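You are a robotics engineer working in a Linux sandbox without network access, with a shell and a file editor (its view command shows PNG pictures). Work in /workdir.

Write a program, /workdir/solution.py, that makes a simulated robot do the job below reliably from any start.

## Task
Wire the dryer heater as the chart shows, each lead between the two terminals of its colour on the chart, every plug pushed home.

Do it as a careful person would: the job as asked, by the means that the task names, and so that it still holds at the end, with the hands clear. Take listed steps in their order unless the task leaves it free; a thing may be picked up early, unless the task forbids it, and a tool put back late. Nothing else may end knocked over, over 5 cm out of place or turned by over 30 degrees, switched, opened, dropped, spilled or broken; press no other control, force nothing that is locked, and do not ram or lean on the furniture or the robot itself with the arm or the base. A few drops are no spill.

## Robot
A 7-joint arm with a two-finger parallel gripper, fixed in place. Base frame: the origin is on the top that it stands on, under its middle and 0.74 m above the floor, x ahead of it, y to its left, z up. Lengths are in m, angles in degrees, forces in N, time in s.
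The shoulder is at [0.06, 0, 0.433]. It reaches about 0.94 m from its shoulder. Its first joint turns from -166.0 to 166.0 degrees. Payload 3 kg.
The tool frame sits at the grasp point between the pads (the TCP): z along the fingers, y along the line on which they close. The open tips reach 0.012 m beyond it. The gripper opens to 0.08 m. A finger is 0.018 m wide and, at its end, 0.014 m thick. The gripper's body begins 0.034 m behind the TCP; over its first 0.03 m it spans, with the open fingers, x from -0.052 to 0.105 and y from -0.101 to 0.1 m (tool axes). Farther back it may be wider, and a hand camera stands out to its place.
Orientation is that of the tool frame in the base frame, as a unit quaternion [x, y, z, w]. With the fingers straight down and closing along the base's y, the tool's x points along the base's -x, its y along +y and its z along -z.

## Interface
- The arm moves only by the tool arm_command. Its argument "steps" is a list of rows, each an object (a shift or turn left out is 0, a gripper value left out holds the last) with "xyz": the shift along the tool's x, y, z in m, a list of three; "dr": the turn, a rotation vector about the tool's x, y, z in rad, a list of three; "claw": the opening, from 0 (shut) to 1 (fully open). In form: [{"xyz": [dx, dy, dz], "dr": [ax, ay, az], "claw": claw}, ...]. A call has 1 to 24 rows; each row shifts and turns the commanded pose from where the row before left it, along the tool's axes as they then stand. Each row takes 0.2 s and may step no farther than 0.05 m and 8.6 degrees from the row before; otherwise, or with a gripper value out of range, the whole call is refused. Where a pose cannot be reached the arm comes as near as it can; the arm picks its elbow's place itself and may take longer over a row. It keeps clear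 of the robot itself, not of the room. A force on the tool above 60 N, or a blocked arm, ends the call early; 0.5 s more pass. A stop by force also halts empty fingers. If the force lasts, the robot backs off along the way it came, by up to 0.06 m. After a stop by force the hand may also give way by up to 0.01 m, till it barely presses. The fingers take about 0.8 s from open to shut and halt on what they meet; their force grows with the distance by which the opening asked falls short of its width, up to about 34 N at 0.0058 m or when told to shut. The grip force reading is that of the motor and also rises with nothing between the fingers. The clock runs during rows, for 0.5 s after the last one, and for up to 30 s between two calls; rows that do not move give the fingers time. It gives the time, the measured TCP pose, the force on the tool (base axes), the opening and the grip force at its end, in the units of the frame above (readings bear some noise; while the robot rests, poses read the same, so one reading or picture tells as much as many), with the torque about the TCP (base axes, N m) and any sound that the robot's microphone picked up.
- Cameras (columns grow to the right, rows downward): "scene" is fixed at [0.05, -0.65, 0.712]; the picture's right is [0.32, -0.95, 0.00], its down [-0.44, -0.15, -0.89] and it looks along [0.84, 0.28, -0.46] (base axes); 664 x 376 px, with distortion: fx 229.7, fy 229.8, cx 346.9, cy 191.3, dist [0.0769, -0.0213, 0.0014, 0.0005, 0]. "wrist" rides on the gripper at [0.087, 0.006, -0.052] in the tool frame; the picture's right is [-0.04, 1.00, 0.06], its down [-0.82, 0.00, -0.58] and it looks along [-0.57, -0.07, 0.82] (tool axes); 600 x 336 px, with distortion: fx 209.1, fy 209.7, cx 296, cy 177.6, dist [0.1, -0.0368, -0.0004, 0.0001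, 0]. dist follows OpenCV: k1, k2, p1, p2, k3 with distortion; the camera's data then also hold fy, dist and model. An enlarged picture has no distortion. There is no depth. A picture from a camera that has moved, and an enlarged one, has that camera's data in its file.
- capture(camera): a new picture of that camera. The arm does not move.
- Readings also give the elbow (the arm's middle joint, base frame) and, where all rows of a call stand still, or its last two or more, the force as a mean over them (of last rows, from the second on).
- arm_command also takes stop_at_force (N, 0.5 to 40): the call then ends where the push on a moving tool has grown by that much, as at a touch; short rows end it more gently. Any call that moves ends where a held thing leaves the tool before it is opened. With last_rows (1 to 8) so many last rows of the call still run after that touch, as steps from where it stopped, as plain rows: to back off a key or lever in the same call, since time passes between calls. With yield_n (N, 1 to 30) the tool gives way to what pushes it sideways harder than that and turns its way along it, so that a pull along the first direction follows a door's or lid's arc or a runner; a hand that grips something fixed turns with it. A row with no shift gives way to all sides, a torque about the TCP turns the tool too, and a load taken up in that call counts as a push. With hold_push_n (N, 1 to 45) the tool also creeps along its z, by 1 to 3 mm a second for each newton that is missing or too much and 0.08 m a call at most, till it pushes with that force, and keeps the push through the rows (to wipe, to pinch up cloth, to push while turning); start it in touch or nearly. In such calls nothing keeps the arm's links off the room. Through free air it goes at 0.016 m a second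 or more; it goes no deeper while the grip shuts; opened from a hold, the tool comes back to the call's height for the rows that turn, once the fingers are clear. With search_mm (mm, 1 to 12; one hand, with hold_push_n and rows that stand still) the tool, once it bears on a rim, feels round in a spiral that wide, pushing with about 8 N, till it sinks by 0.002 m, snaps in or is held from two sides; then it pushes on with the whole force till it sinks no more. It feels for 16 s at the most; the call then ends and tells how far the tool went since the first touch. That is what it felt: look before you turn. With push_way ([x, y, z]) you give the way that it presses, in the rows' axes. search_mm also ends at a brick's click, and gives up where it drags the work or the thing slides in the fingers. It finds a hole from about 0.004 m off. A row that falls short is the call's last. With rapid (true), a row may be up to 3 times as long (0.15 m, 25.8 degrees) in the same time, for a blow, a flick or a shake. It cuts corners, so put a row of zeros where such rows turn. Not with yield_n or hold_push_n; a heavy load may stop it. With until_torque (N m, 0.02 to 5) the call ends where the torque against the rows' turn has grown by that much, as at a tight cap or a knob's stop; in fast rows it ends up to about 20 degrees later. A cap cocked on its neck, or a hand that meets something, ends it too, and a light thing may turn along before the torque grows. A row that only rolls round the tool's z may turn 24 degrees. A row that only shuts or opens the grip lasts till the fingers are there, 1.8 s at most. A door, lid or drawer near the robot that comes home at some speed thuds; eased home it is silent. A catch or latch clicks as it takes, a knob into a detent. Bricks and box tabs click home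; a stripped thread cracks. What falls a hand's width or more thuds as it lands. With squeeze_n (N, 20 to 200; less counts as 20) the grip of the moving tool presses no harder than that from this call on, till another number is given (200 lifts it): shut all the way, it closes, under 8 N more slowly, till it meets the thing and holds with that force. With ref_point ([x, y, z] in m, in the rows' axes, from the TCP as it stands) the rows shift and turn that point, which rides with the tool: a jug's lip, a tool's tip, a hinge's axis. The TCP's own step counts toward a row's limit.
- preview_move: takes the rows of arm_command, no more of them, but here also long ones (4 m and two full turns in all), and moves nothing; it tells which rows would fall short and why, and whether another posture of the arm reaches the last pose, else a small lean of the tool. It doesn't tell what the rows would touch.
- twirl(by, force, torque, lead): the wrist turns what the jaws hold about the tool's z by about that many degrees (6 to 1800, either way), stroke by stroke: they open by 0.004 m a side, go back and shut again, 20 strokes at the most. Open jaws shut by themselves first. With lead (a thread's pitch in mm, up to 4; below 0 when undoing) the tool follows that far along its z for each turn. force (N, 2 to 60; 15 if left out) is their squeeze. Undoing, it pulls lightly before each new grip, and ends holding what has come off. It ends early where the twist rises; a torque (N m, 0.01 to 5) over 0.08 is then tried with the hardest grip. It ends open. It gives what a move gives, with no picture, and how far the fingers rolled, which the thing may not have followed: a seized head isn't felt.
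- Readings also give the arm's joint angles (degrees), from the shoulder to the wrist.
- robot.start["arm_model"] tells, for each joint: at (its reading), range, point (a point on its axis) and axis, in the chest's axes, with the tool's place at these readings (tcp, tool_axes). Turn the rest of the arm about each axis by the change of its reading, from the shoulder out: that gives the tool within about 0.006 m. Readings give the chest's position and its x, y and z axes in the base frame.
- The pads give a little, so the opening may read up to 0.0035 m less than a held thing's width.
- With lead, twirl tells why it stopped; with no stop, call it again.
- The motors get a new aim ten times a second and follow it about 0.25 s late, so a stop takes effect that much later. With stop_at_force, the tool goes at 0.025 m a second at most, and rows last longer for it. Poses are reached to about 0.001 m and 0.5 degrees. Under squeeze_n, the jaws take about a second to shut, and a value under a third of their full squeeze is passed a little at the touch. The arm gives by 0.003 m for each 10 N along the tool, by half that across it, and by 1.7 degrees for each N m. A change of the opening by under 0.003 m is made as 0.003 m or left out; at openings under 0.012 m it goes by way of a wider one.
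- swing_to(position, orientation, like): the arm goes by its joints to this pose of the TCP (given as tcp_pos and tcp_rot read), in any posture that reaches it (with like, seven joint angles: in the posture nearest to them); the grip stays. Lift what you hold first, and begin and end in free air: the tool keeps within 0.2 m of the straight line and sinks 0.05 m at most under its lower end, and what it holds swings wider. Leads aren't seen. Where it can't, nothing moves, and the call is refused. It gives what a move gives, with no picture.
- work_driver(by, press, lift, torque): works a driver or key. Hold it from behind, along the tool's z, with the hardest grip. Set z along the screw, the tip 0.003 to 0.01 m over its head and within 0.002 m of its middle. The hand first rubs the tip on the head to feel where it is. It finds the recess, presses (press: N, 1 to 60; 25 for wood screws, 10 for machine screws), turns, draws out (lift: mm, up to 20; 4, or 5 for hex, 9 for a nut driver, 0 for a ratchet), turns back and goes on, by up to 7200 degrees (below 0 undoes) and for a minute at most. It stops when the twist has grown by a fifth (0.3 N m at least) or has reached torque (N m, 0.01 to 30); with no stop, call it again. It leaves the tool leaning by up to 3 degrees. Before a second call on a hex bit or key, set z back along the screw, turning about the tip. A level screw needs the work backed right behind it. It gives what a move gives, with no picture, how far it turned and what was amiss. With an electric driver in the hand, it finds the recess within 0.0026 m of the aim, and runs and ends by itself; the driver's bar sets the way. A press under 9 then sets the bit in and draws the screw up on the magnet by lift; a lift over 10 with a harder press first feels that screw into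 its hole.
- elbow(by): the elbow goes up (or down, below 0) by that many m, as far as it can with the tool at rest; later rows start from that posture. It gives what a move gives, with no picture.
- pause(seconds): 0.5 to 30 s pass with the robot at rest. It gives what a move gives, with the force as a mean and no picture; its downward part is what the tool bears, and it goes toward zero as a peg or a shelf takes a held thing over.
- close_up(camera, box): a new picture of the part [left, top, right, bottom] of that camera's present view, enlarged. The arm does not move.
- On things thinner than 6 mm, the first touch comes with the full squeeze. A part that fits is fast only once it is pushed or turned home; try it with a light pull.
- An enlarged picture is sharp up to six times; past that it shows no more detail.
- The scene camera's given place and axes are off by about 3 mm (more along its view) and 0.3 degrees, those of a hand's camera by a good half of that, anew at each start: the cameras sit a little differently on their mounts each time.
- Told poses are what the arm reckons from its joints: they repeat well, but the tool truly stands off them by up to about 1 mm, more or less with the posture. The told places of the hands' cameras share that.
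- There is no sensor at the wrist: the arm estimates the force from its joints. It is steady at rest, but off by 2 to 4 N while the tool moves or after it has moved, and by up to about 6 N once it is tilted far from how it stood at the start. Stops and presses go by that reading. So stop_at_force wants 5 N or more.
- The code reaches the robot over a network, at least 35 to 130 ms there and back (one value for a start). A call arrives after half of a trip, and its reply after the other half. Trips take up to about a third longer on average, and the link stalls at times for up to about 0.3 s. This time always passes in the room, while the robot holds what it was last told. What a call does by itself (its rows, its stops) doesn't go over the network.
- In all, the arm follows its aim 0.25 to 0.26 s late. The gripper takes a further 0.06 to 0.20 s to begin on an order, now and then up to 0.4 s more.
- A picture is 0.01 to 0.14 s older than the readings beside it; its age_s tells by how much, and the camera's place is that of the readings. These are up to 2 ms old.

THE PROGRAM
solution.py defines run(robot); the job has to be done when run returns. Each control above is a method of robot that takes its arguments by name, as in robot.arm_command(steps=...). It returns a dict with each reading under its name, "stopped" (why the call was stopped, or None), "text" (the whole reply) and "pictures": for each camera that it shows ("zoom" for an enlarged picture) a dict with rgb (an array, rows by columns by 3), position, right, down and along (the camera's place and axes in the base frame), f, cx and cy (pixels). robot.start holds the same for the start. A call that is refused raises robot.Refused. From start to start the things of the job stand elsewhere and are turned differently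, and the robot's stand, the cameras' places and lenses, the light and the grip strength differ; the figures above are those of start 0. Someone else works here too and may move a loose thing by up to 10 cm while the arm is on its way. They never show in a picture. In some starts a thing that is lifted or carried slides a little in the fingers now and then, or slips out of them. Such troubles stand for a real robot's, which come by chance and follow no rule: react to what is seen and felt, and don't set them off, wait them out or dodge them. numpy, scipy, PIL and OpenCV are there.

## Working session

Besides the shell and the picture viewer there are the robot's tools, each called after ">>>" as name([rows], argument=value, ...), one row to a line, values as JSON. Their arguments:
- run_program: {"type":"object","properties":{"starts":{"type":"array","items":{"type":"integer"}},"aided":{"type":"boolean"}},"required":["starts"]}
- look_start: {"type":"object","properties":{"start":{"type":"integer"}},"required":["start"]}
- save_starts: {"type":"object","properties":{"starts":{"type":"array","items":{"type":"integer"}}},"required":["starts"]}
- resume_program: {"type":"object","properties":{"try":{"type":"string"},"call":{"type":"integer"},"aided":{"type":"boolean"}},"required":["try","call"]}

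Start 0 reads:
time: 0.0
tcp_pos: [0.4386, -0.2083, 0.3135]
tcp_rot: [0.0, 1.0, -0.001, 0.0]
force: [0.0, 0.0, 0.0]
moment: [0.0, 0.0, 0.0]
grip_width: 0.0799
finger_force: 0.0
joint angles: [35.8, -21.1, -66.1, 147.3, -27.9, 45.2, -8.3]
elbow: [0.037, -0.1099, 0.7398]
chest position: [-0.0, 0.0, 0.433]
chest axes: [[1.0, 0.0, 0.0], [0.0, 1.0, 0.0], [0.0, 0.0, 1.0]]
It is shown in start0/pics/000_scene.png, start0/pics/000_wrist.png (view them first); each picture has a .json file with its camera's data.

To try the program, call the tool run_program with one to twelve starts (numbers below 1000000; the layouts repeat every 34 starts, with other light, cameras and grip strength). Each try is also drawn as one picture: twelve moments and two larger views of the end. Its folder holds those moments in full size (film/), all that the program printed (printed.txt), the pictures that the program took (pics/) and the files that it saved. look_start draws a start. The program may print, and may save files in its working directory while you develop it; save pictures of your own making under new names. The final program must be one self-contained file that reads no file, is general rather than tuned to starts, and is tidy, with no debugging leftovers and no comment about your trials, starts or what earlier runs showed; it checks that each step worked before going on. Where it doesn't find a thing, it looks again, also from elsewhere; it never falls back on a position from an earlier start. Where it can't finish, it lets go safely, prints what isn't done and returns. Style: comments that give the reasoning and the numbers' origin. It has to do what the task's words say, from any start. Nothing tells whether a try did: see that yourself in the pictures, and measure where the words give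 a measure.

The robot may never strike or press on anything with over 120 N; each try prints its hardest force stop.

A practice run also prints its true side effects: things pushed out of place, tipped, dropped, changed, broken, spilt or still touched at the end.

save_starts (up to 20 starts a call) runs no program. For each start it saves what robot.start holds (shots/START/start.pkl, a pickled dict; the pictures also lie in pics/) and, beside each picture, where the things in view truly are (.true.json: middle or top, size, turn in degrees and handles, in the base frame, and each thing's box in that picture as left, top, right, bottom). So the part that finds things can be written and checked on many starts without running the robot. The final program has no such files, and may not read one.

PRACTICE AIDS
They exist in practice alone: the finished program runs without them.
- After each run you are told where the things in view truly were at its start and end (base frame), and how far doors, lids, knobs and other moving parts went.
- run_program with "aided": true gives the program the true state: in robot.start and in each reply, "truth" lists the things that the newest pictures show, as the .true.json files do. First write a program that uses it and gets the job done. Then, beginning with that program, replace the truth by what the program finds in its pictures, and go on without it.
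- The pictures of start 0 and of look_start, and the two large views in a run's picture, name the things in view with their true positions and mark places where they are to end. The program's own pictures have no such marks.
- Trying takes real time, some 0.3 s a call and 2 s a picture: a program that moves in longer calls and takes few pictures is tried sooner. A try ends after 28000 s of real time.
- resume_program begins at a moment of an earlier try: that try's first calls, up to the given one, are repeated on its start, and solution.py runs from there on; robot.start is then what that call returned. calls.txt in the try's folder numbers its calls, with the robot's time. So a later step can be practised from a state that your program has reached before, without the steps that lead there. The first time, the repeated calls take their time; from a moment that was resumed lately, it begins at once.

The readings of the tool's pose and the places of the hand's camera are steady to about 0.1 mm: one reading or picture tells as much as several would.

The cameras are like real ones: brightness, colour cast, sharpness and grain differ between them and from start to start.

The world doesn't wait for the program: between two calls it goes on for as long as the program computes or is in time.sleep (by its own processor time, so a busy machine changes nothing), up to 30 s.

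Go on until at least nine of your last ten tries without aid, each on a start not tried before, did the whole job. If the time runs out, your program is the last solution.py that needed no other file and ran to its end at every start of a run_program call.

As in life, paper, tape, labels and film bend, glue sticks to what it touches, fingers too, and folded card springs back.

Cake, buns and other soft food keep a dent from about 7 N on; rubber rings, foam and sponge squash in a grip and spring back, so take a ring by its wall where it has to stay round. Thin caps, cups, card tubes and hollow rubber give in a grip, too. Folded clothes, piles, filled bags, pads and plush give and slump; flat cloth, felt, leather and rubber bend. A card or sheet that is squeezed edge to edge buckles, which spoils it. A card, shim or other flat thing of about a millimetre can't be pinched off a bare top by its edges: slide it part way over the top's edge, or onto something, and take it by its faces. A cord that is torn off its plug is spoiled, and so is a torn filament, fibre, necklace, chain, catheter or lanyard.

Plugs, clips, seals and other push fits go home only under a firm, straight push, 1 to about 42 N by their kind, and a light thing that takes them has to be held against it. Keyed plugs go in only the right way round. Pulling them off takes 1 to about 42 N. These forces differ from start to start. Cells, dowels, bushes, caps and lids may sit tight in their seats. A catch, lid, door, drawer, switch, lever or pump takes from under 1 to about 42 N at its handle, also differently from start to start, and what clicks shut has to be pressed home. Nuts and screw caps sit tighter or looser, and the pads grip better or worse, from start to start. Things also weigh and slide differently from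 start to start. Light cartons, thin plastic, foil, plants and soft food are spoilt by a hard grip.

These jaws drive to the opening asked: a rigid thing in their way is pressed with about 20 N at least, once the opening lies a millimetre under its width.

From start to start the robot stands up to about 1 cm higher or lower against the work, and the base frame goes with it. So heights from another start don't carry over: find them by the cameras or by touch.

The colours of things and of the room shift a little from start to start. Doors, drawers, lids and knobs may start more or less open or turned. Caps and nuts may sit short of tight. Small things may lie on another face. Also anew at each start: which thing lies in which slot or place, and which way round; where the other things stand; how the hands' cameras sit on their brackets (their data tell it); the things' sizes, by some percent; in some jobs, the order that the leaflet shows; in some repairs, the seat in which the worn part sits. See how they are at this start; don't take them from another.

```bash
cd /workdir; ls -laR . | head -50; cat start0/pics/*.json; nproc; free -g
```

```text
.:
total 16
drwxr-xr-x  4 agent agent 4096 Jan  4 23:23 .
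drwxr-xr-x 22 root  root  4096 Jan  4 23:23 ..
drwxr-xr-x  2 agent agent 4096 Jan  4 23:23 pics
drwxr-xr-x  3 agent agent 4096 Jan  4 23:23 start0

./pics:
total 8
drwxr-xr-x 2 agent agent 4096 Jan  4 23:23 .
drwxr-xr-x 4 agent agent 4096 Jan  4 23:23 ..

./start0:
total 12
drwxr-xr-x 3 agent agent 4096 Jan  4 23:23 .
drwxr-xr-x 4 agent agent 4096 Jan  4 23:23 ..
drwxr-xr-x 2 agent agent 4096 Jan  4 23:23 pics

./start0/pics:
total 672
drwxr-xr-x 2 agent agent   4096 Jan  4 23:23 .
drwxr-xr-x 3 agent agent   4096 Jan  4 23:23 ..
-rw-r--r-- 1 agent agent    270 Jan  1  1970 000_scene.json
-rw-r--r-- 1 agent agent 360634 Jan  1  1970 000_scene.png
-rw-r--r-- 1 agent agent    276 Jan  1  1970 000_wrist.json
-rw-r--r-- 1 agent agent 304734 Jan  1  1970 000_wrist.png
{"position": [0.05, -0.65, 0.712], "right": [0.3213, -0.947, 0.0], "down": [-0.4376, -0.1485, -0.8868], "along": [0.8398, 0.285, -0.4621], "f": 229.7, "cx": 346.9, "cy": 191.3, "fy": 229.8, "dist": [0.0769, -0.0213, 0.0014, 0.0005, 0], "model": "radial", "age_s": 0.109}{"position": [0.3513, -0.2024, 0.3653], "right": [0.0405, 0.9973, -0.0602], "down": [0.8184, 0.0015, 0.5747], "along": [0.5732, -0.0725, -0.8161], "f": 209.1, "cx": 296.0, "cy": 177.6, "fy": 209.7, "dist": [0.1, -0.0368, -0.0004, 0.0001, 0], "model": "radial", "age_s": 0.092}2
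               total        used        free      shared  buff/cache   available
Mem:               3           0           3           0           0           3
Swap:              0           0           0
```

View /workdir/start0/pics/000_scene.png

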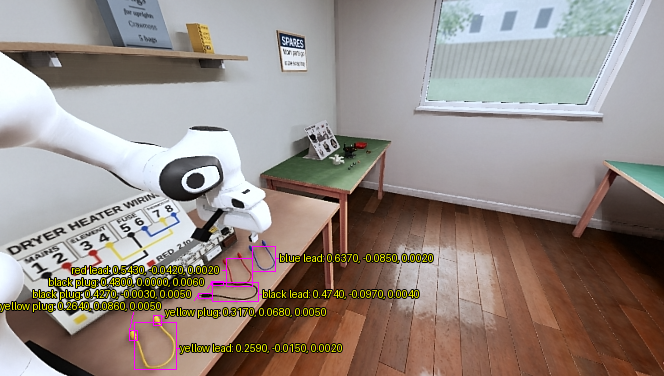

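View /workdir/start0/pics/000_wrist.png

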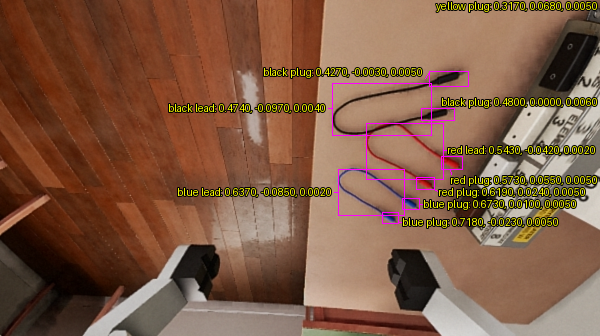

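>>> save_starts(starts=[0,1,2,3,4,5,6,7,8,9,10,11])

```text
shots/0: start.pkl, pics/000_scene.true.json, pics/000_wrist.true.json
shots/1: start.pkl, pics/000_scene.true.json, pics/000_wrist.true.json
shots/2: start.pkl, pics/000_scene.true.json, pics/000_wrist.true.json
shots/3: start.pkl, pics/000_scene.true.json, pics/000_wrist.true.json
shots/4: start.pkl, pics/000_scene.true.json, pics/000_wrist.true.json
shots/5: start.pkl, pics/000_scene.true.json, pics/000_wrist.true.json
shots/6: start.pkl, pics/000_scene.true.json, pics/000_wrist.true.json
shots/7: start.pkl, pics/000_scene.true.json, pics/000_wrist.true.json
shots/8: start.pkl, pics/000_scene.true.json, pics/000_wrist.true.json
shots/9: start.pkl, pics/000_scene.true.json, pics/000_wrist.true.json
shots/10: start.pkl, pics/000_scene.true.json, pics/000_wrist.true.json
shots/11: start.pkl, pics/000_scene.true.json, pics/000_wrist.true.json
```

>>> look_start(start=1)

```text
time: 0.0
tcp_pos: [0.4255, 0.0101, 0.3791]
tcp_rot: [0.0, 1.0, 0.0, 0.0]
force: [0.0, 0.0, 0.0]
moment: [0.0, 0.0, 0.0]
grip_width: 0.08
finger_force: 0.0
joint angles: [1.3, -28.7, 0.2, 155.5, 0.1, 53.3, 1.5]
elbow: [-0.0191, -0.0021, 0.7499]
chest position: [0.0, 0.0002, 0.4329]
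chest axes: [[1.0, 0.0, 0.0], [0.0, 1.0, 0.0], [0.0, 0.0, 1.0]]
pictures: runs/002_start1/pics/000_scene.png, runs/002_start1/pics/000_wrist.png
```

```bash
cd /workdir; cat shots/0/pics/000_scene.true.json; echo; cat shots/1/pics/000_wrist.true.json; echo; python3 -c "
import pickle
d=pickle.load(open('shots/0/start.pkl','rb'))
for k,v in d.items():
    if k!='pictures': print(k,v)
print({k:(v if k!='rgb' else v.shape) for k,v in d['pictures']['wrist'].items()})
import cv2,scipy,numpy,sys;print(cv2.__version__,scipy.__version__,numpy.__version__,sys.version)
"; pip list 2>/dev/null; fc-list | head -30; which gcc g++
```

```text
{"time_s": 0.0, "things": [{"name": "yellow lead", "centre": [0.259, -0.015, 0.002], "corners": [[0.257, -0.074, 0.002], [0.31, 0.048, 0.005], [0.257, 0.066, 0.005], [0.224, -0.06, 0.002]], "top_z": 0.005, "box": [134, 322, 176, 369]}, {"name": "yellow plug", "centre": [0.264, 0.086, 0.005], "size": [0.011, 0.011, 0.047], "yaw": -19.0, "tilt": 90, "foot_top_z": [0.0, 0.011], "box": [129, 330, 137, 340]}, {"name": "yellow plug", "centre": [0.317, 0.068, 0.005], "size": [0.011, 0.011, 0.047], "yaw": -19.0, "tilt": 90, "foot_top_z": [0.0, 0.011], "box": [153, 315, 161, 325]}, {"name": "black lead", "centre": [0.474, -0.097, 0.004], "corners": [[0.474, -0.162, 0.002], [0.505, -0.151, 0.003], [0.484, -0.021, 0.006], [0.433, -0.024, 0.005]], "top_z": 0.006, "box": [212, 282, 258, 301]}, {"name": "black plug", "centre": [0.427, -0.003, 0.005], "size": [0.011, 0.011, 0.047], "yaw": 16.0, "tilt": 90, "foot_top_z": [-0.001, 0.011], "box": [198, 293, 212, 298]}, {"name": "black plug", "centre": [0.48, 0.0, 0.006], "size": [0.011, 0.011, 0.047], "yaw": 13.0, "tilt": 87, "foot_top_z": [-0.001, 0.013], "box": [211, 281, 223, 285]}, {"name": "red lead", "centre":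 [0.543, -0.042, 0.002], "corners": [[0.53, -0.1, 0.002], [0.607, 0.006, 0.005], [0.562, 0.036, 0.005], [0.496, -0.072, 0.002]], "top_z": 0.005, "box": [226, 258, 252, 286]}, {"name": "red plug", "centre": [0.573, 0.055, 0.005], "size": [0.011, 0.011, 0.047], "yaw": -30.0, "tilt": 90, "foot_top_z": [0.0, 0.011]}, {"name": "red plug", "centre": [0.619, 0.024, 0.005], "size": [0.011, 0.011, 0.047], "yaw": -33.0, "tilt": 90, "foot_top_z": [0.0, 0.011]}, {"name": "blue lead", "centre": [0.637, -0.085, 0.002], "corners": [[0.617, -0.144, 0.002], [0.705, -0.04, 0.005], [0.66, -0.007, 0.005], [0.587, -0.122, 0.002]], "top_z": 0.005, "box": [252, 246, 275, 271]}, {"name": "blue plug", "centre": [0.673, 0.01, 0.005], "size": [0.011, 0.011, 0.047], "yaw": -36.0, "tilt": 90, "foot_top_z": [0.0, 0.011]}, {"name": "blue plug", "centre": [0.718, -0.023, 0.005], "size": [0.011, 0.011, 0.047], "yaw": -36.0, "tilt": 90, "foot_top_z": [0.0, 0.011]}]}
{"time_s": 0.0, "things": [{"name": "yellow lead", "centre": [0.336, -0.263, 0.0], "corners": [[0.335, -0.322, -0.001], [0.386, -0.199, 0.004], [0.332, -0.182, 0.004], [0.302, -0.309, -0.001]], "top_z": 0.004, "box": [135, 5, 208, 67]}, {"name": "yellow plug", "centre": [0.339, -0.161, 0.004], "size": [0.012, 0.012, 0.049], "yaw": -17.0, "tilt": 90, "foot_top_z": [-0.002, 0.01], "box": [207, 34, 231, 46]}, {"name": "yellow plug", "centre": [0.392, -0.177, 0.004], "size": [0.012, 0.012, 0.049], "yaw": -17.0, "tilt": 90, "foot_top_z": [-0.002, 0.01], "box": [207, 65, 229, 75]}, {"name": "black lead", "centre": [0.38, -0.134, 0.006], "corners": [[0.388, -0.189, 0.012], [0.432, -0.072, 0.004], [0.378, -0.055, 0.004], [0.341, -0.176, 0.013]], "top_z": 0.014, "box": [204, 36, 271, 92]}, {"name": "black plug", "centre": [0.385, -0.033, 0.004], "size":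 [0.012, 0.012, 0.049], "yaw": -18.0, "tilt": 90, "foot_top_z": [-0.002, 0.01], "box": [270, 65, 291, 76]}, {"name": "black plug", "centre": [0.438, -0.051, 0.004], "size": [0.012, 0.012, 0.049], "yaw": -18.0, "tilt": 90, "foot_top_z": [-0.002, 0.01], "box": [264, 90, 283, 100]}, {"name": "red lead", "centre": [0.46, -0.165, 0.001], "corners": [[0.446, -0.223, 0.0], [0.525, -0.118, 0.004], [0.479, -0.086, 0.004], [0.413, -0.194, 0.0]], "top_z": 0.004, "box": [205, 79, 261, 127]}, {"name": "red plug", "centre": [0.492, -0.068, 0.004], "size": [0.012, 0.012, 0.049], "yaw": -34.0, "tilt": 90, "foot_top_z": [-0.002, 0.01], "box": [260, 110, 276, 122]}, {"name": "red plug", "centre": [0.538, -0.099, 0.004], "size": [0.012, 0.012, 0.049], "yaw": -34.0, "tilt": 90, "foot_top_z": [-0.002, 0.01], "box": [251, 126, 266, 137]}, {"name": "blue lead", "centre": [0.776, -0.103, 0.001], "corners": [[0.768, -0.164, 0.0], [0.805, -0.158, 0.0], [0.79, -0.022, 0.004], [0.735, -0.033, 0.004]], "top_z": 0.004, "box": [247, 182, 284, 195]}, {"name": "blue plug", "centre": [0.731, -0.011, 0.004], "size": [0.012, 0.012, 0.049], "yaw": 10.0, "tilt": 90, "foot_top_z": [-0.002, 0.01]}, {"name": "blue plug", "centre": [0.786, 0.0, 0.004], "size": [0.012, 0.012, 0.049], "yaw": 10.0, "tilt": 90, "foot_top_z": [-0.002, 0.01], "box": [284, 191, 296, 194]}, {"name": "wiring chart", "centre": [0.596, 0.222, 0.142], "size": [0.454, 0.208, 0.287], "yaw": -20.0, "tilt": 0, "foot_top_z": [-0.002, 0.285], "box": [302, 51, 606, 293]}]}
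stopped None
text time: 0.0
tcp_pos: [0.4386, -0.2083, 0.3135]
tcp_rot: [0.0, 1.0, -0.001, 0.0]
force: [0.0, 0.0, 0.0]
moment: [0.0, 0.0, 0.0]
grip_width: 0.0799
finger_force: 0.0
joint angles: [35.8, -21.1, -66.1, 147.3, -27.9, 45.2, -8.3]
elbow: [0.037, -0.1099, 0.7398]
chest position: [-0.0, 0.0, 0.433]
chest axes: [[1.0, 0.0, 0.0], [0.0, 1.0, 0.0], [0.0, 0.0, 1.0]]
time 0.0
tcp_pos [0.4386, -0.2083, 0.3135]
tcp_rot [0.0, 1.0, -0.001, 0.0]
force [0.0, 0.0, 0.0]
moment [0.0, 0.0, 0.0]
grip_width 0.0799
finger_force 0.0
joint angles [35.8, -21.1, -66.1, 147.3, -27.9, 45.2, -8.3]
elbow [0.037, -0.1099, 0.7398]
chest position [-0.0, 0.0, 0.433]
chest axes [[1.0, 0.0, 0.0], [0.0, 1.0, 0.0], [0.0, 0.0, 1.0]]
arm_model {'at': [35.77, -21.14, -66.08, 147.26, -27.93, 45.16, -8.27], 'range': [[-164.0, 164.0], [-99.0, 99.0], [-164.0, 164.0], [6.0, 174.0], [-164.0, 164.0], [-33.0, 179.0], [-209.0, 119.0]], 'point': [[0.06, 0.0, 0.0], [0.06, 0.0, 0.0], [-0.0325, -0.0666, 0.2948], [0.0369, -0.1096, 0.3068], [0.3515, -0.1951, 0.0877], [0.3515, -0.1951, 0.0877], [0.4384, -0.2081, -0.0193]], 'axis': [[0.0, 0.0, 1.0], [-0.5845, 0.8114, 0.0], [-0.2926, -0.2108, 0.9327], [0.4548, 0.8274, 0.3296], [0.701, -0.1043, -0.7055], [0.1444, 0.9895, -0.0027], [-0.0008, -0.0026, -1.0]], 'slides': [False, False, False, False, False, False, False], 'tcp': [0.4384, -0.2084, -0.1193], 'tool_axes': [[-1.0, 0.0006, 0.0008], [0.0006, 1.0, -0.0026], [-0.0008, -0.0026, -1.0]]}
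{'position': array([ 0.3513, -0.2024,  0.3653]), 'right': array([ 0.0405,  0.9973, -0.0602]), 'down': array([0.8184, 0.0015, 0.5747]), 'along': array([ 0.5732, -0.0725, -0.8161]), 'f': 209.1, 'cx': 296.0, 'cy': 177.6, 'fy': 209.7, 'dist': array([ 0.1   , -0.0368, -0.0004,  0.0001,  0.    ]), 'model': 'radial', 'age_s': 0.092, 'rgb': (336, 600, 3)}
4.12.0 1.16.1 2.3.5 3.13.15 (main, Aug  5 2026, 12:25:43) [GCC 15.3.0]bash: fc-list: command not found
which: no gcc in (/usr/local/sbin:/usr/local/bin:/usr/sbin:/usr/bin:/sbin:/bin)
which: no g++ in (/usr/local/sbin:/usr/local/bin:/usr/sbin:/usr/bin:/sbin:/bin)
```

```bash
cd /workdir; python3 -c "
import cv2,numpy as np
for c in ['scene','wrist']:
  ims=[cv2.imread(f'shots/{i}/pics/000_{c}.png') for i in range(12)]
  cv2.imwrite(f'/tmp/{c}.png',np.vstack([np.hstack(ims[i*3:i*3+3]) for i in range(4)]))
"
```

```text
(no output)
```

View /tmp/scene.png

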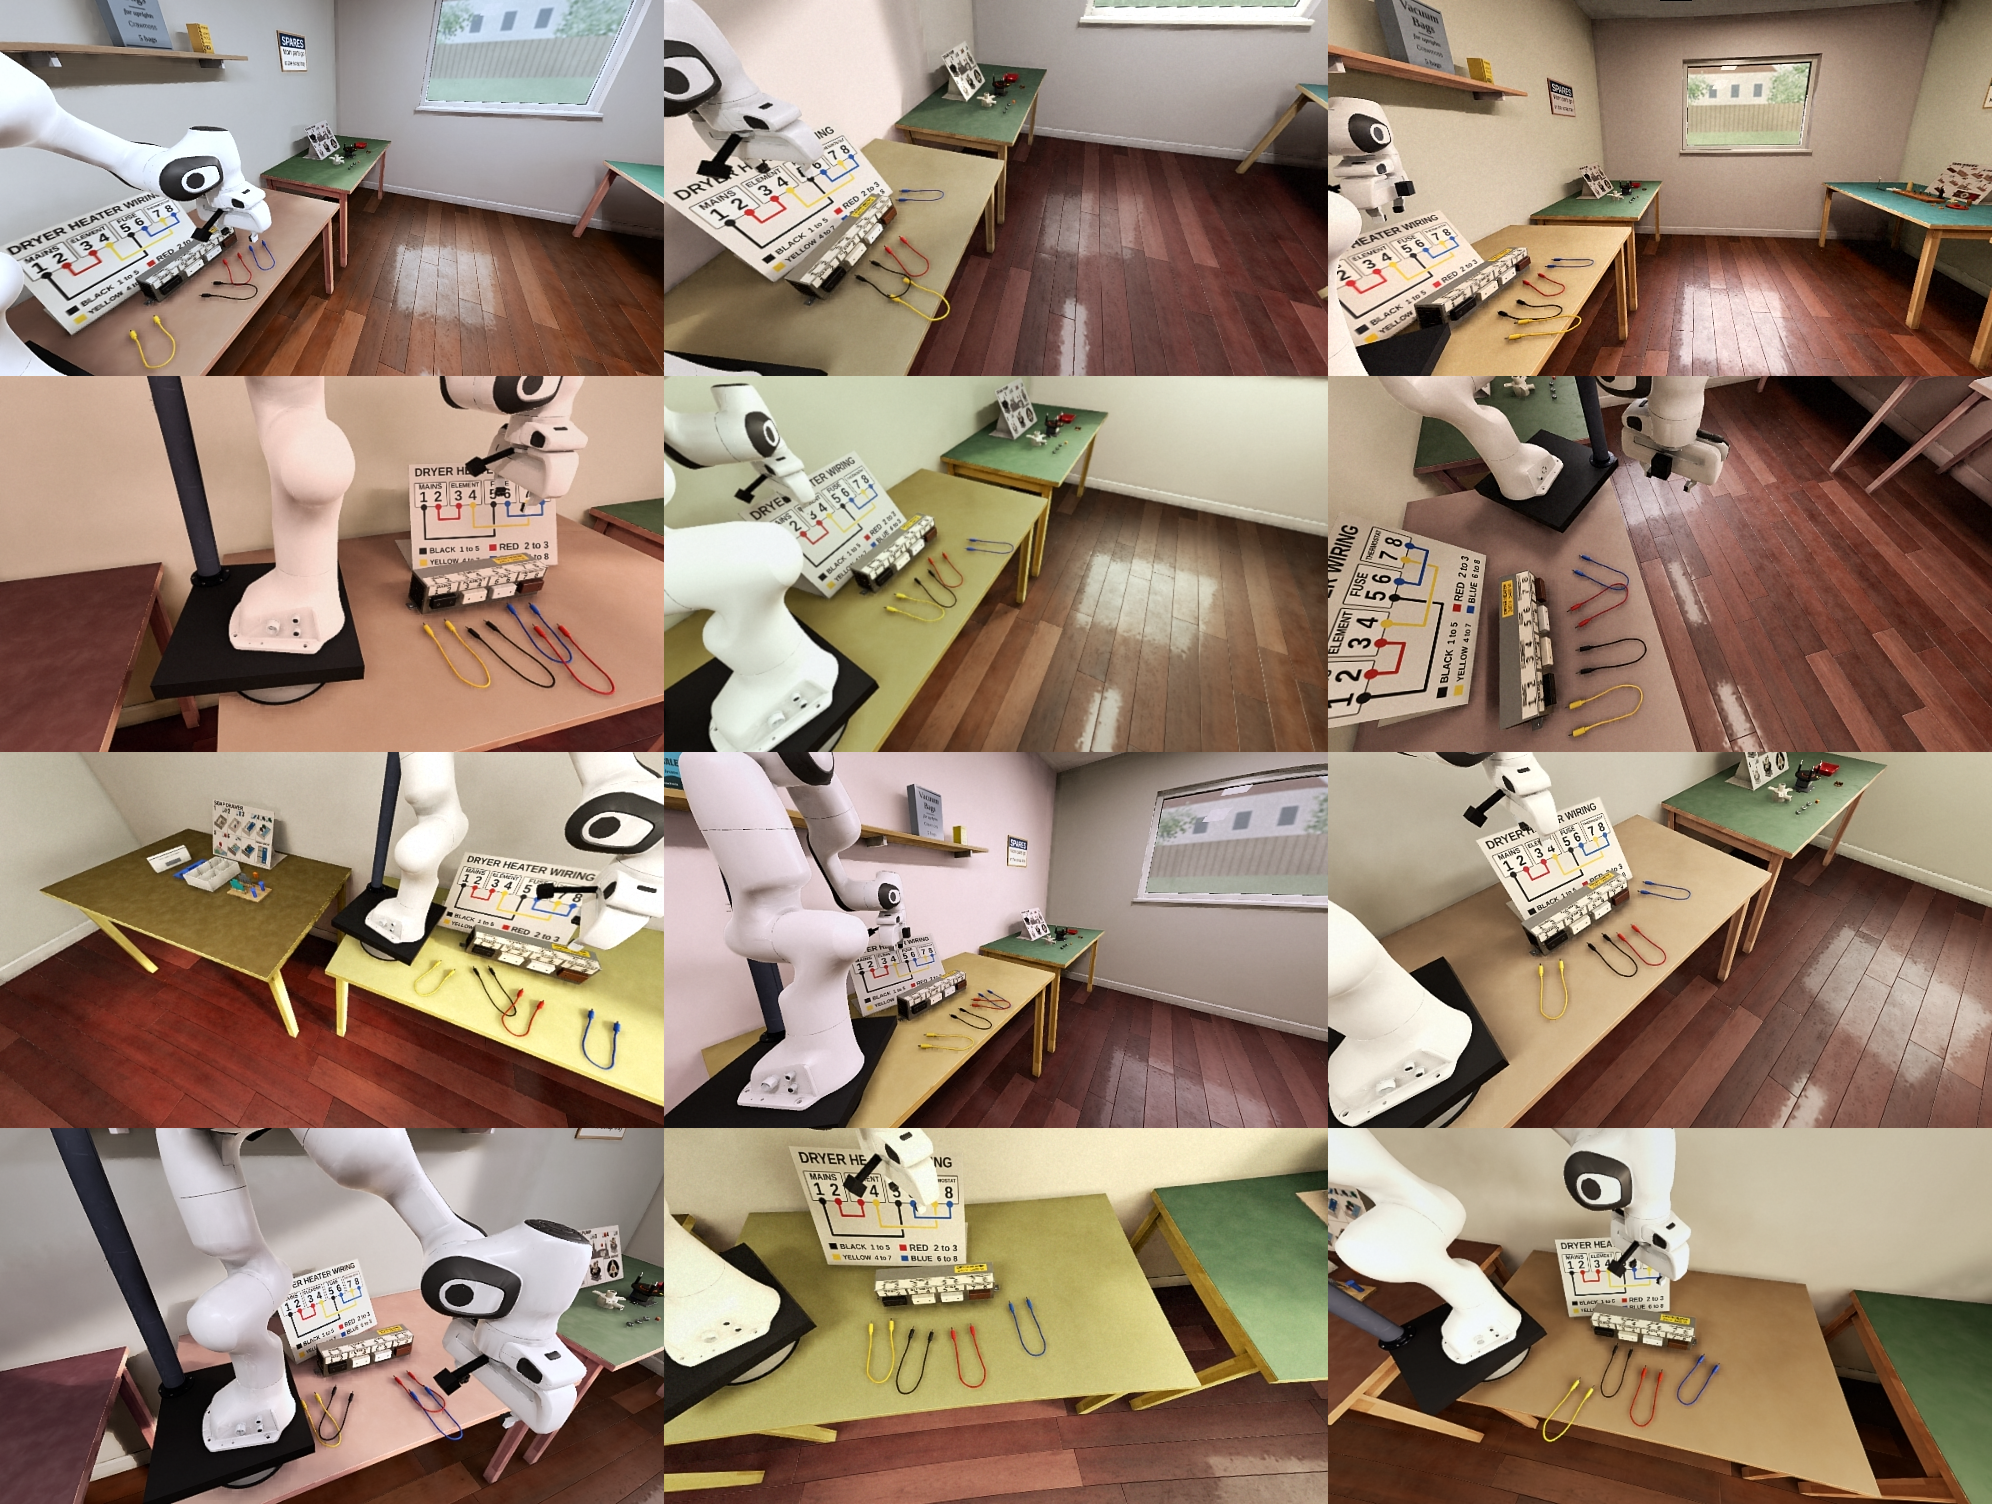

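View /tmp/wrist.png

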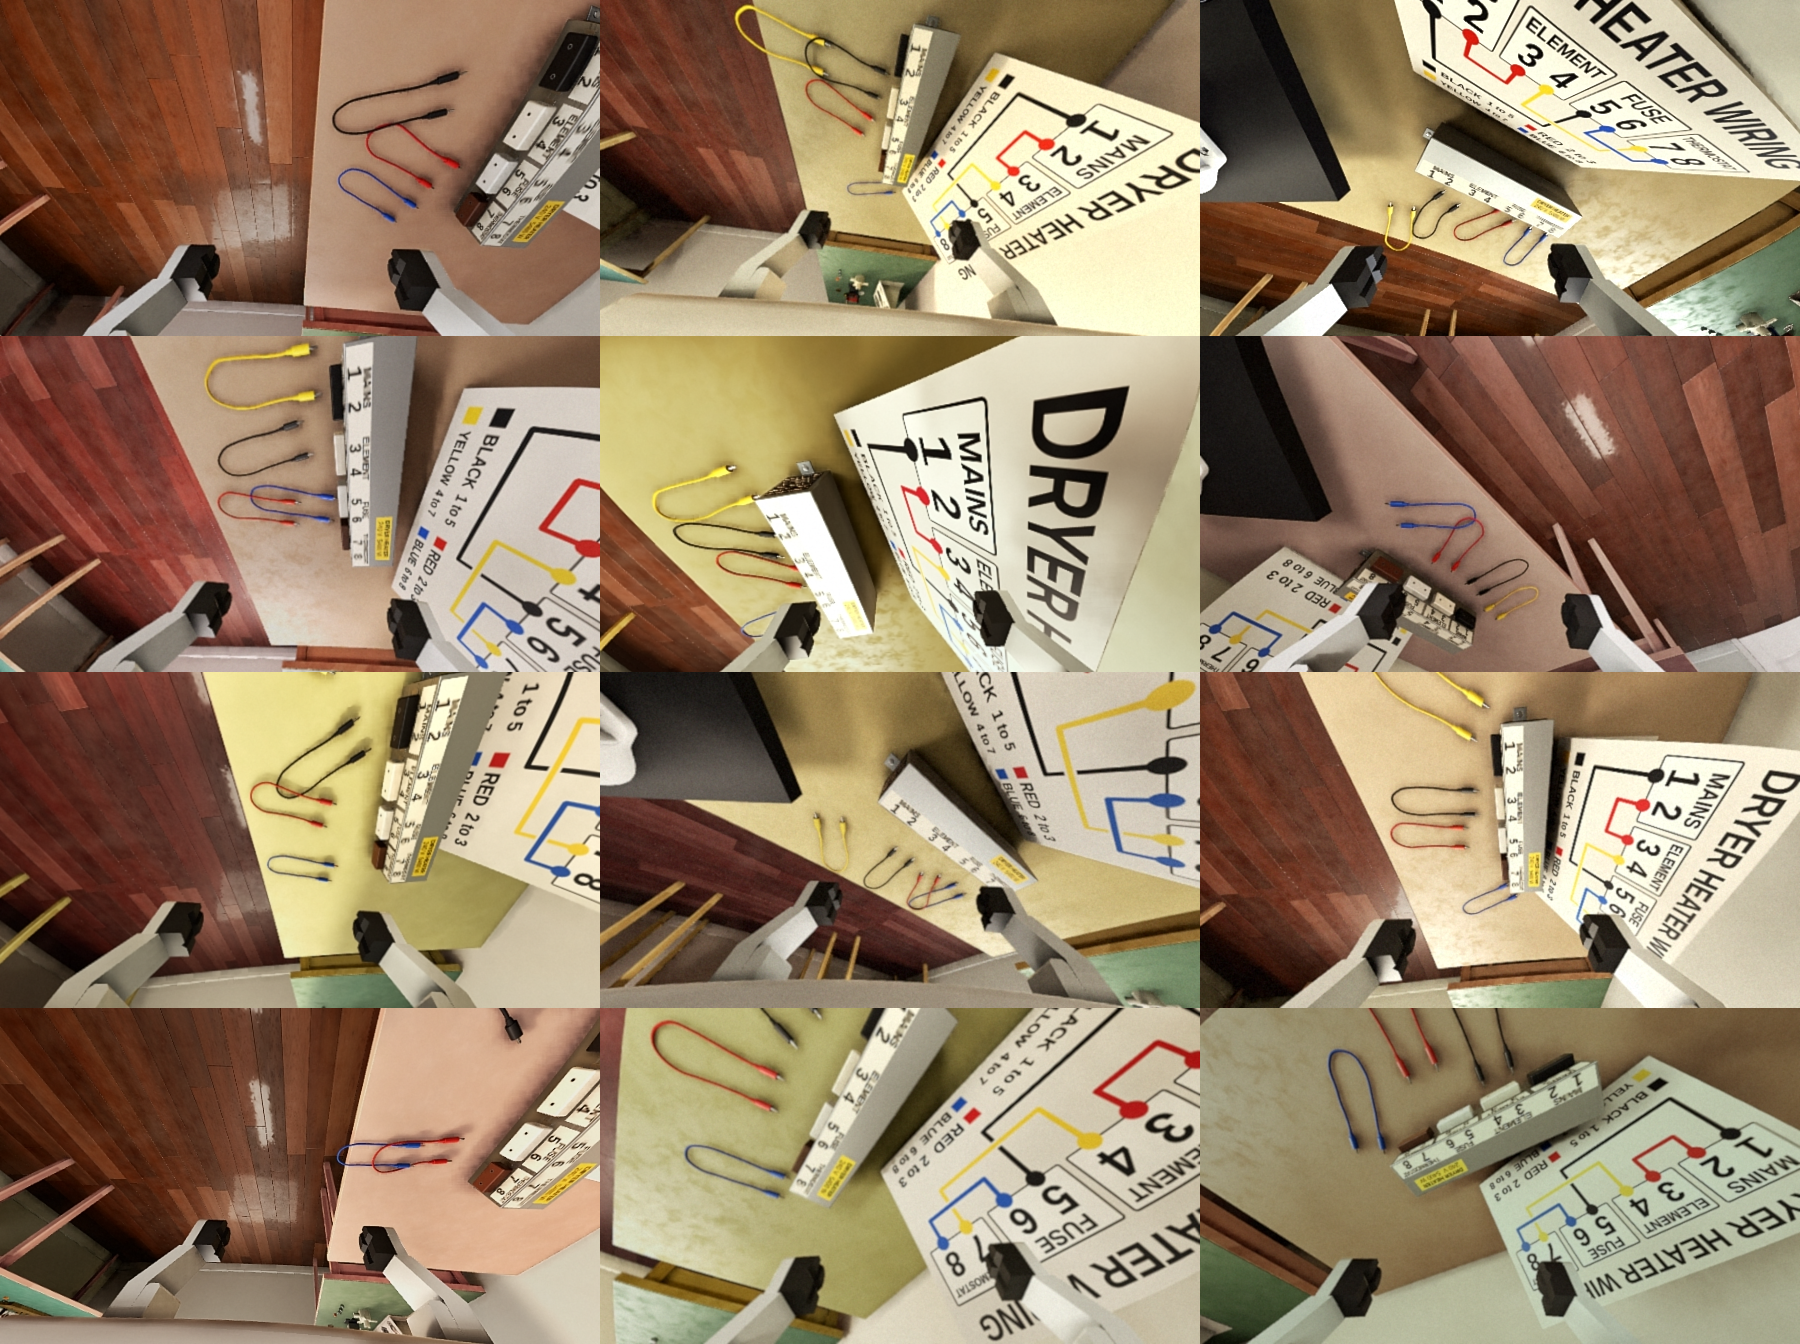

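>>> save_starts(starts=[12,13,14,15,16,17,18,19,20,21,22,23,24,25,26,27,28,29,30,31])

```text
shots/12: start.pkl, pics/000_scene.true.json, pics/000_wrist.true.json
shots/13: start.pkl, pics/000_scene.true.json, pics/000_wrist.true.json
shots/14: start.pkl, pics/000_scene.true.json, pics/000_wrist.true.json
shots/15: start.pkl, pics/000_scene.true.json, pics/000_wrist.true.json
shots/16: start.pkl, pics/000_scene.true.json, pics/000_wrist.true.json
shots/17: start.pkl, pics/000_scene.true.json, pics/000_wrist.true.json
shots/18: start.pkl, pics/000_scene.true.json, pics/000_wrist.true.json
shots/19: start.pkl, pics/000_scene.true.json, pics/000_wrist.true.json
shots/20: start.pkl, pics/000_scene.true.json, pics/000_wrist.true.json
shots/21: start.pkl, pics/000_scene.true.json, pics/000_wrist.true.json
shots/22: start.pkl, pics/000_scene.true.json, pics/000_wrist.true.json
shots/23: start.pkl, pics/000_scene.true.json, pics/000_wrist.true.json
shots/24: start.pkl, pics/000_scene.true.json, pics/000_wrist.true.json
shots/25: start.pkl, pics/000_scene.true.json, pics/000_wrist.true.json
shots/26: start.pkl, pics/000_scene.true.json, pics/000_wrist.true.json
shots/27: start.pkl, pics/000_scene.true.json, pics/000_wrist.true.json
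shots/28: start.pkl, pics/000_scene.true.json, pics/000_wrist.true.json
shots/29: start.pkl, pics/000_scene.true.json, pics/000_wrist.true.json
shots/30: start.pkl, pics/000_scene.true.json, pics/000_wrist.true.json
shots/31: start.pkl, pics/000_scene.true.json, pics/000_wrist.true.json
```

>>> save_starts(starts=[32,33,34,35,36,37,38,39,40,41,42,43,44,45,46,47])

```text
shots/32: start.pkl, pics/000_scene.true.json, pics/000_wrist.true.json
shots/33: start.pkl, pics/000_scene.true.json, pics/000_wrist.true.json
shots/34: start.pkl, pics/000_scene.true.json, pics/000_wrist.true.json
shots/35: start.pkl, pics/000_scene.true.json, pics/000_wrist.true.json
shots/36: start.pkl, pics/000_scene.true.json, pics/000_wrist.true.json
shots/37: start.pkl, pics/000_scene.true.json, pics/000_wrist.true.json
shots/38: start.pkl, pics/000_scene.true.json, pics/000_wrist.true.json
shots/39: start.pkl, pics/000_scene.true.json, pics/000_wrist.true.json
shots/40: start.pkl, pics/000_scene.true.json, pics/000_wrist.true.json
shots/41: start.pkl, pics/000_scene.true.json, pics/000_wrist.true.json
shots/42: start.pkl, pics/000_scene.true.json, pics/000_wrist.true.json
shots/43: start.pkl, pics/000_scene.true.json, pics/000_wrist.true.json
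shots/44: start.pkl, pics/000_scene.true.json, pics/000_wrist.true.json
shots/45: start.pkl, pics/000_scene.true.json, pics/000_wrist.true.json
shots/46: start.pkl, pics/000_scene.true.json, pics/000_wrist.true.json
shots/47: start.pkl, pics/000_scene.true.json, pics/000_wrist.true.json
```

```bash
cd /workdir; python3 -c "
import cv2,numpy as np
for c in ['scene']:
  ims=[cv2.resize(cv2.imread(f'shots/{i}/pics/000_{c}.png'),None,fx=.75,fy=.75,interpolation=cv2.INTER_AREA) for i in range(12,36)]
  cv2.imwrite(f'/tmp/{c}.png',np.vstack([np.hstack(ims[i*4:i*4+4]) for i in range(6)]))
"
cat > /tmp/a.py <<'E'
import pickle,json,numpy as np
from scipy.spatial.transform import Rotation as R
np.set_printoptions(precision=3,suppress=True,linewidth=200)
names=set()
for i in range(48):
    d=pickle.load(open(f'shots/{i}/start.pkl','rb'))
    T={}
    for c in ['scene','wrist']:
        for t in json.load(open(f'shots/{i}/pics/000_{c}.true.json'))['things']:
            T[t['name']]=t;names.add(t['name'])
    w=d['pictures']['wrist'];Rm=R.from_quat(d['tcp_rot']).as_matrix()
    ch=T.get('wiring chart',{})
    print(i,np.array(d['tcp_pos']),Rm.T@(w['position']-d['tcp_pos']),Rm.T@w['along'],int(w['f']),ch.get('centre'),ch.get('yaw'),[t['size'][1:]+t['foot_top_z'][:1] for n,t in T.items() if 'plug' in n][:1])
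print(names)
E
python3 /tmp/a.py
```

```text
0 [ 0.439 -0.208  0.314] [ 0.087  0.006 -0.052] [-0.573 -0.071  0.816] 209 None None [[0.011, 0.047, 0.0]]
1 [0.425 0.01  0.379] [ 0.092  0.002 -0.051] [-0.631 -0.028  0.775] 157 [0.596, 0.222, 0.142] -20.0 [[0.012, 0.049, -0.002]]
2 [0.003 0.458 0.323] [ 0.083  0.006 -0.049] [-0.487  0.041  0.872] 183 [-0.045, 0.564, 0.118] 62.0 [[0.012, 0.048, -0.009]]
3 [0.478 0.082 0.305] [ 0.088  0.006 -0.049] [-0.499 -0.06   0.864] 189 [0.602, 0.374, 0.138] -1.0 [[0.011, 0.047, -0.002]]
4 [0.332 0.354 0.281] [ 0.092  0.006 -0.051] [-0.494  0.001  0.869] 191 [0.452, 0.42, 0.14] 14.0 [[0.012, 0.048, -0.002]]
5 [0.028 0.508 0.326] [ 0.087  0.002 -0.054] [-0.506  0.028  0.862] 194 None None [[0.012, 0.05, -0.006]]
6 [ 0.422 -0.049  0.34 ] [ 0.085 -0.004 -0.049] [-0.554  0.065  0.83 ] 185 None None [[0.012, 0.048, -0.005]]
7 [0.115 0.391 0.288] [ 0.086  0.002 -0.054] [-0.618 -0.046  0.785] 178 [0.058, 0.592, 0.128] 39.0 [[0.011, 0.048, -0.004]]
8 [0.432 0.13  0.366] [ 0.082 -0.004 -0.049] [-0.517  0.05   0.855] 187 [0.574, 0.351, 0.123] 0.0 [[0.012, 0.049, -0.008]]
9 [ 0.405 -0.28   0.33 ] [ 0.088  0.004 -0.049] [-0.62  -0.051  0.783] 167 None None [[0.012, 0.049, -0.006]]
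10 [ 0.466 -0.17   0.31 ] [ 0.082  0.001 -0.049] [-0.499 -0.012  0.867] 194 [0.501, 0.02, 0.134] -45.0 [[0.011, 0.046, -0.005]]
11 [ 0.373 -0.374  0.342] [ 0.091  0.003 -0.049] [-0.497  0.062  0.865] 189 [0.47, -0.143, 0.124] -44.0 [[0.012, 0.05, -0.003]]
12 [0.11  0.452 0.325] [ 0.089  0.005 -0.052] [-0.509  0.025  0.86 ] 206 [-0.009, 0.693, 0.132] 62.0 [[0.011, 0.048, -0.008]]
13 [ 0.461 -0.152  0.344] [ 0.089 -0.002 -0.051] [-0.536 -0.04   0.843] 156 None None [[0.011, 0.046, -0.002]]
14 [ 0.434 -0.001  0.376] [ 0.093 -0.004 -0.054] [-0.506  0.005  0.862] 144 None None [[0.012, 0.05, -0.004]]
15 [0.402 0.184 0.365] [ 0.087  0.003 -0.05 ] [-0.496 -0.007  0.868] 154 None None [[0.012, 0.049, -0.01]]
16 [0.497 0.258 0.287] [ 0.087 -0.006 -0.051] [-0.63  -0.001  0.776] 233 None None [[0.012, 0.049, -0.006]]
17 [0.117 0.489 0.306] [ 0.091  0.    -0.052] [-0.594  0.061  0.803] 183 [0.146, 0.659, 0.127] 45.0 [[0.012, 0.049, -0.003]]
18 [0.148 0.434 0.334] [ 0.087 -0.003 -0.05 ] [-0.533  0.017  0.846] 160 [0.074, 0.666, 0.13] 53.0 [[0.012, 0.05, -0.009]]
19 [ 0.391 -0.193  0.328] [ 0.085 -0.003 -0.049] [-0.508  0.001  0.862] 189 [0.623, -0.132, 0.137] -52.0 [[0.011, 0.047, 0.0]]
20 [0.32  0.417 0.377] [ 0.091 -0.003 -0.053] [-0.513  0.053  0.857] 236 [0.506, 0.544, 0.134] 2.0 [[0.011, 0.048, -0.008]]
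21 [0.475 0.1   0.347] [ 0.09   0.    -0.051] [-0.566 -0.043  0.823] 225 None None [[0.012, 0.049, -0.005]]
22 [0.212 0.397 0.277] [ 0.086 -0.004 -0.054] [-0.584  0.06   0.81 ] 188 [0.132, 0.699, 0.122] 54.0 [[0.011, 0.047, -0.007]]
23 [ 0.476 -0.196  0.283] [ 0.087  0.001 -0.049] [-0.627 -0.067  0.776] 197 [0.659, -0.088, 0.139] -50.0 [[0.012, 0.048, -0.002]]
24 [0.463 0.145 0.316] [ 0.092  0.004 -0.053] [-0.603 -0.022  0.797] 176 [0.614, 0.101, 0.136] -136.0 [[0.011, 0.047, -0.007]]
25 [0.035 0.549 0.276] [ 0.086  0.004 -0.055] [-0.505  0.039  0.863] 152 [0.248, 0.747, 0.126] 27.0 [[0.012, 0.049, -0.009]]
26 [ 0.463 -0.144  0.35 ] [ 0.093 -0.002 -0.053] [-0.52  -0.047  0.853] 211 [0.469, -0.093, 0.125] -68.0 [[0.012, 0.05, -0.01]]
27 [0.438 0.062 0.328] [ 0.082 -0.    -0.05 ] [-0.621  0.029  0.783] 176 [0.578, 0.186, 0.14] -17.0 [[0.012, 0.049, -0.003]]
28 [0.519 0.209 0.364] [ 0.087  0.006 -0.051] [-0.539 -0.025  0.842] 195 [0.534, 0.094, 0.126] -130.0 [[0.012, 0.049, -0.004]]
29 [0.314 0.312 0.35 ] [ 0.087  0.005 -0.052] [-0.629 -0.057  0.775] 166 None None [[0.012, 0.049, -0.007]]
30 [-0.106 -0.395  0.348] [ 0.088  0.002 -0.051] [-0.572  0.009  0.82 ] 187 None None [[0.011, 0.048, -0.004]]
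31 [0.214 0.417 0.285] [ 0.093 -0.003 -0.053] [-0.558 -0.037  0.829] 213 [0.214, 0.753, 0.117] 31.0 [[0.011, 0.047, -0.006]]
32 [0.453 0.328 0.302] [ 0.088 -0.003 -0.051] [-0.564  0.059  0.823] 178 [0.743, 0.257, 0.126] -122.0 [[0.011, 0.047, -0.008]]
33 [ 0.132 -0.467  0.278] [ 0.084 -0.001 -0.051] [-0.629  0.05   0.776] 205 None None [[0.012, 0.049, -0.01]]
34 [0.465 0.307 0.374] [ 0.089 -0.003 -0.054] [-0.508 -0.014  0.861] 156 [0.435, 0.327, 0.135] -7.0 [[0.011, 0.047, 0.0]]
35 [ 0.473 -0.003  0.29 ] [ 0.093  0.003 -0.054] [-0.567 -0.035  0.823] 203 [0.596, 0.222, 0.142] -20.0 [[0.012, 0.049, -0.002]]
36 [-0.006  0.414  0.359] [ 0.086 -0.004 -0.05 ] [-0.507 -0.055  0.86 ] 180 [-0.045, 0.564, 0.118] 62.0 [[0.012, 0.048, -0.009]]
37 [ 0.415 -0.151  0.286] [ 0.089  0.005 -0.053] [-0.518  0.029  0.855] 196 None None [[0.011, 0.047, -0.002]]
38 [0.34  0.346 0.3  ] [ 0.084 -0.003 -0.051] [-0.514  0.031  0.857] 154 [0.452, 0.42, 0.14] 14.0 [[0.012, 0.048, -0.002]]
39 [0.224 0.457 0.347] [ 0.09   0.001 -0.055] [-0.537  0.047  0.842] 184 None None [[0.012, 0.05, -0.006]]
40 [ 0.46  -0.153  0.35 ] [ 0.084 -0.005 -0.05 ] [-0.614 -0.021  0.789] 181 None None [[0.012, 0.048, -0.005]]
41 [0.516 0.217 0.339] [ 0.084 -0.004 -0.05 ] [-0.533 -0.053  0.844] 173 None None [[0.011, 0.048, -0.004]]
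42 [ 0.404 -0.243  0.341] [ 0.084  0.003 -0.051] [-0.521 -0.046  0.853] 168 None None [[0.012, 0.049, -0.008]]
43 [ 0.467 -0.135  0.311] [ 0.086 -0.003 -0.05 ] [-0.557 -0.022  0.83 ] 152 None None [[0.012, 0.049, -0.007]]
44 [ 0.471 -0.117  0.292] [ 0.087 -0.001 -0.051] [-0.49   0.036  0.871] 163 [0.501, 0.02, 0.134] -45.0 [[0.011, 0.046, -0.005]]
45 [ 0.278 -0.354  0.36 ] [ 0.086 -0.    -0.049] [-0.503  0.057  0.863] 138 [0.47, -0.143, 0.124] -44.0 [[0.012, 0.05, -0.003]]
46 [0.365 0.319 0.282] [ 0.086  0.003 -0.052] [-0.546  0.067  0.835] 176 None None [[0.011, 0.048, -0.008]]
47 [ 0.448 -0.187  0.378] [ 0.085  0.002 -0.05 ] [-0.569 -0.06   0.82 ] 154 None None [[0.011, 0.046, -0.002]]
{'red lead', 'black plug', 'yellow lead', 'blue lead', 'blue plug', 'yellow plug', 'black lead', 'wiring chart', 'red plug'}
```

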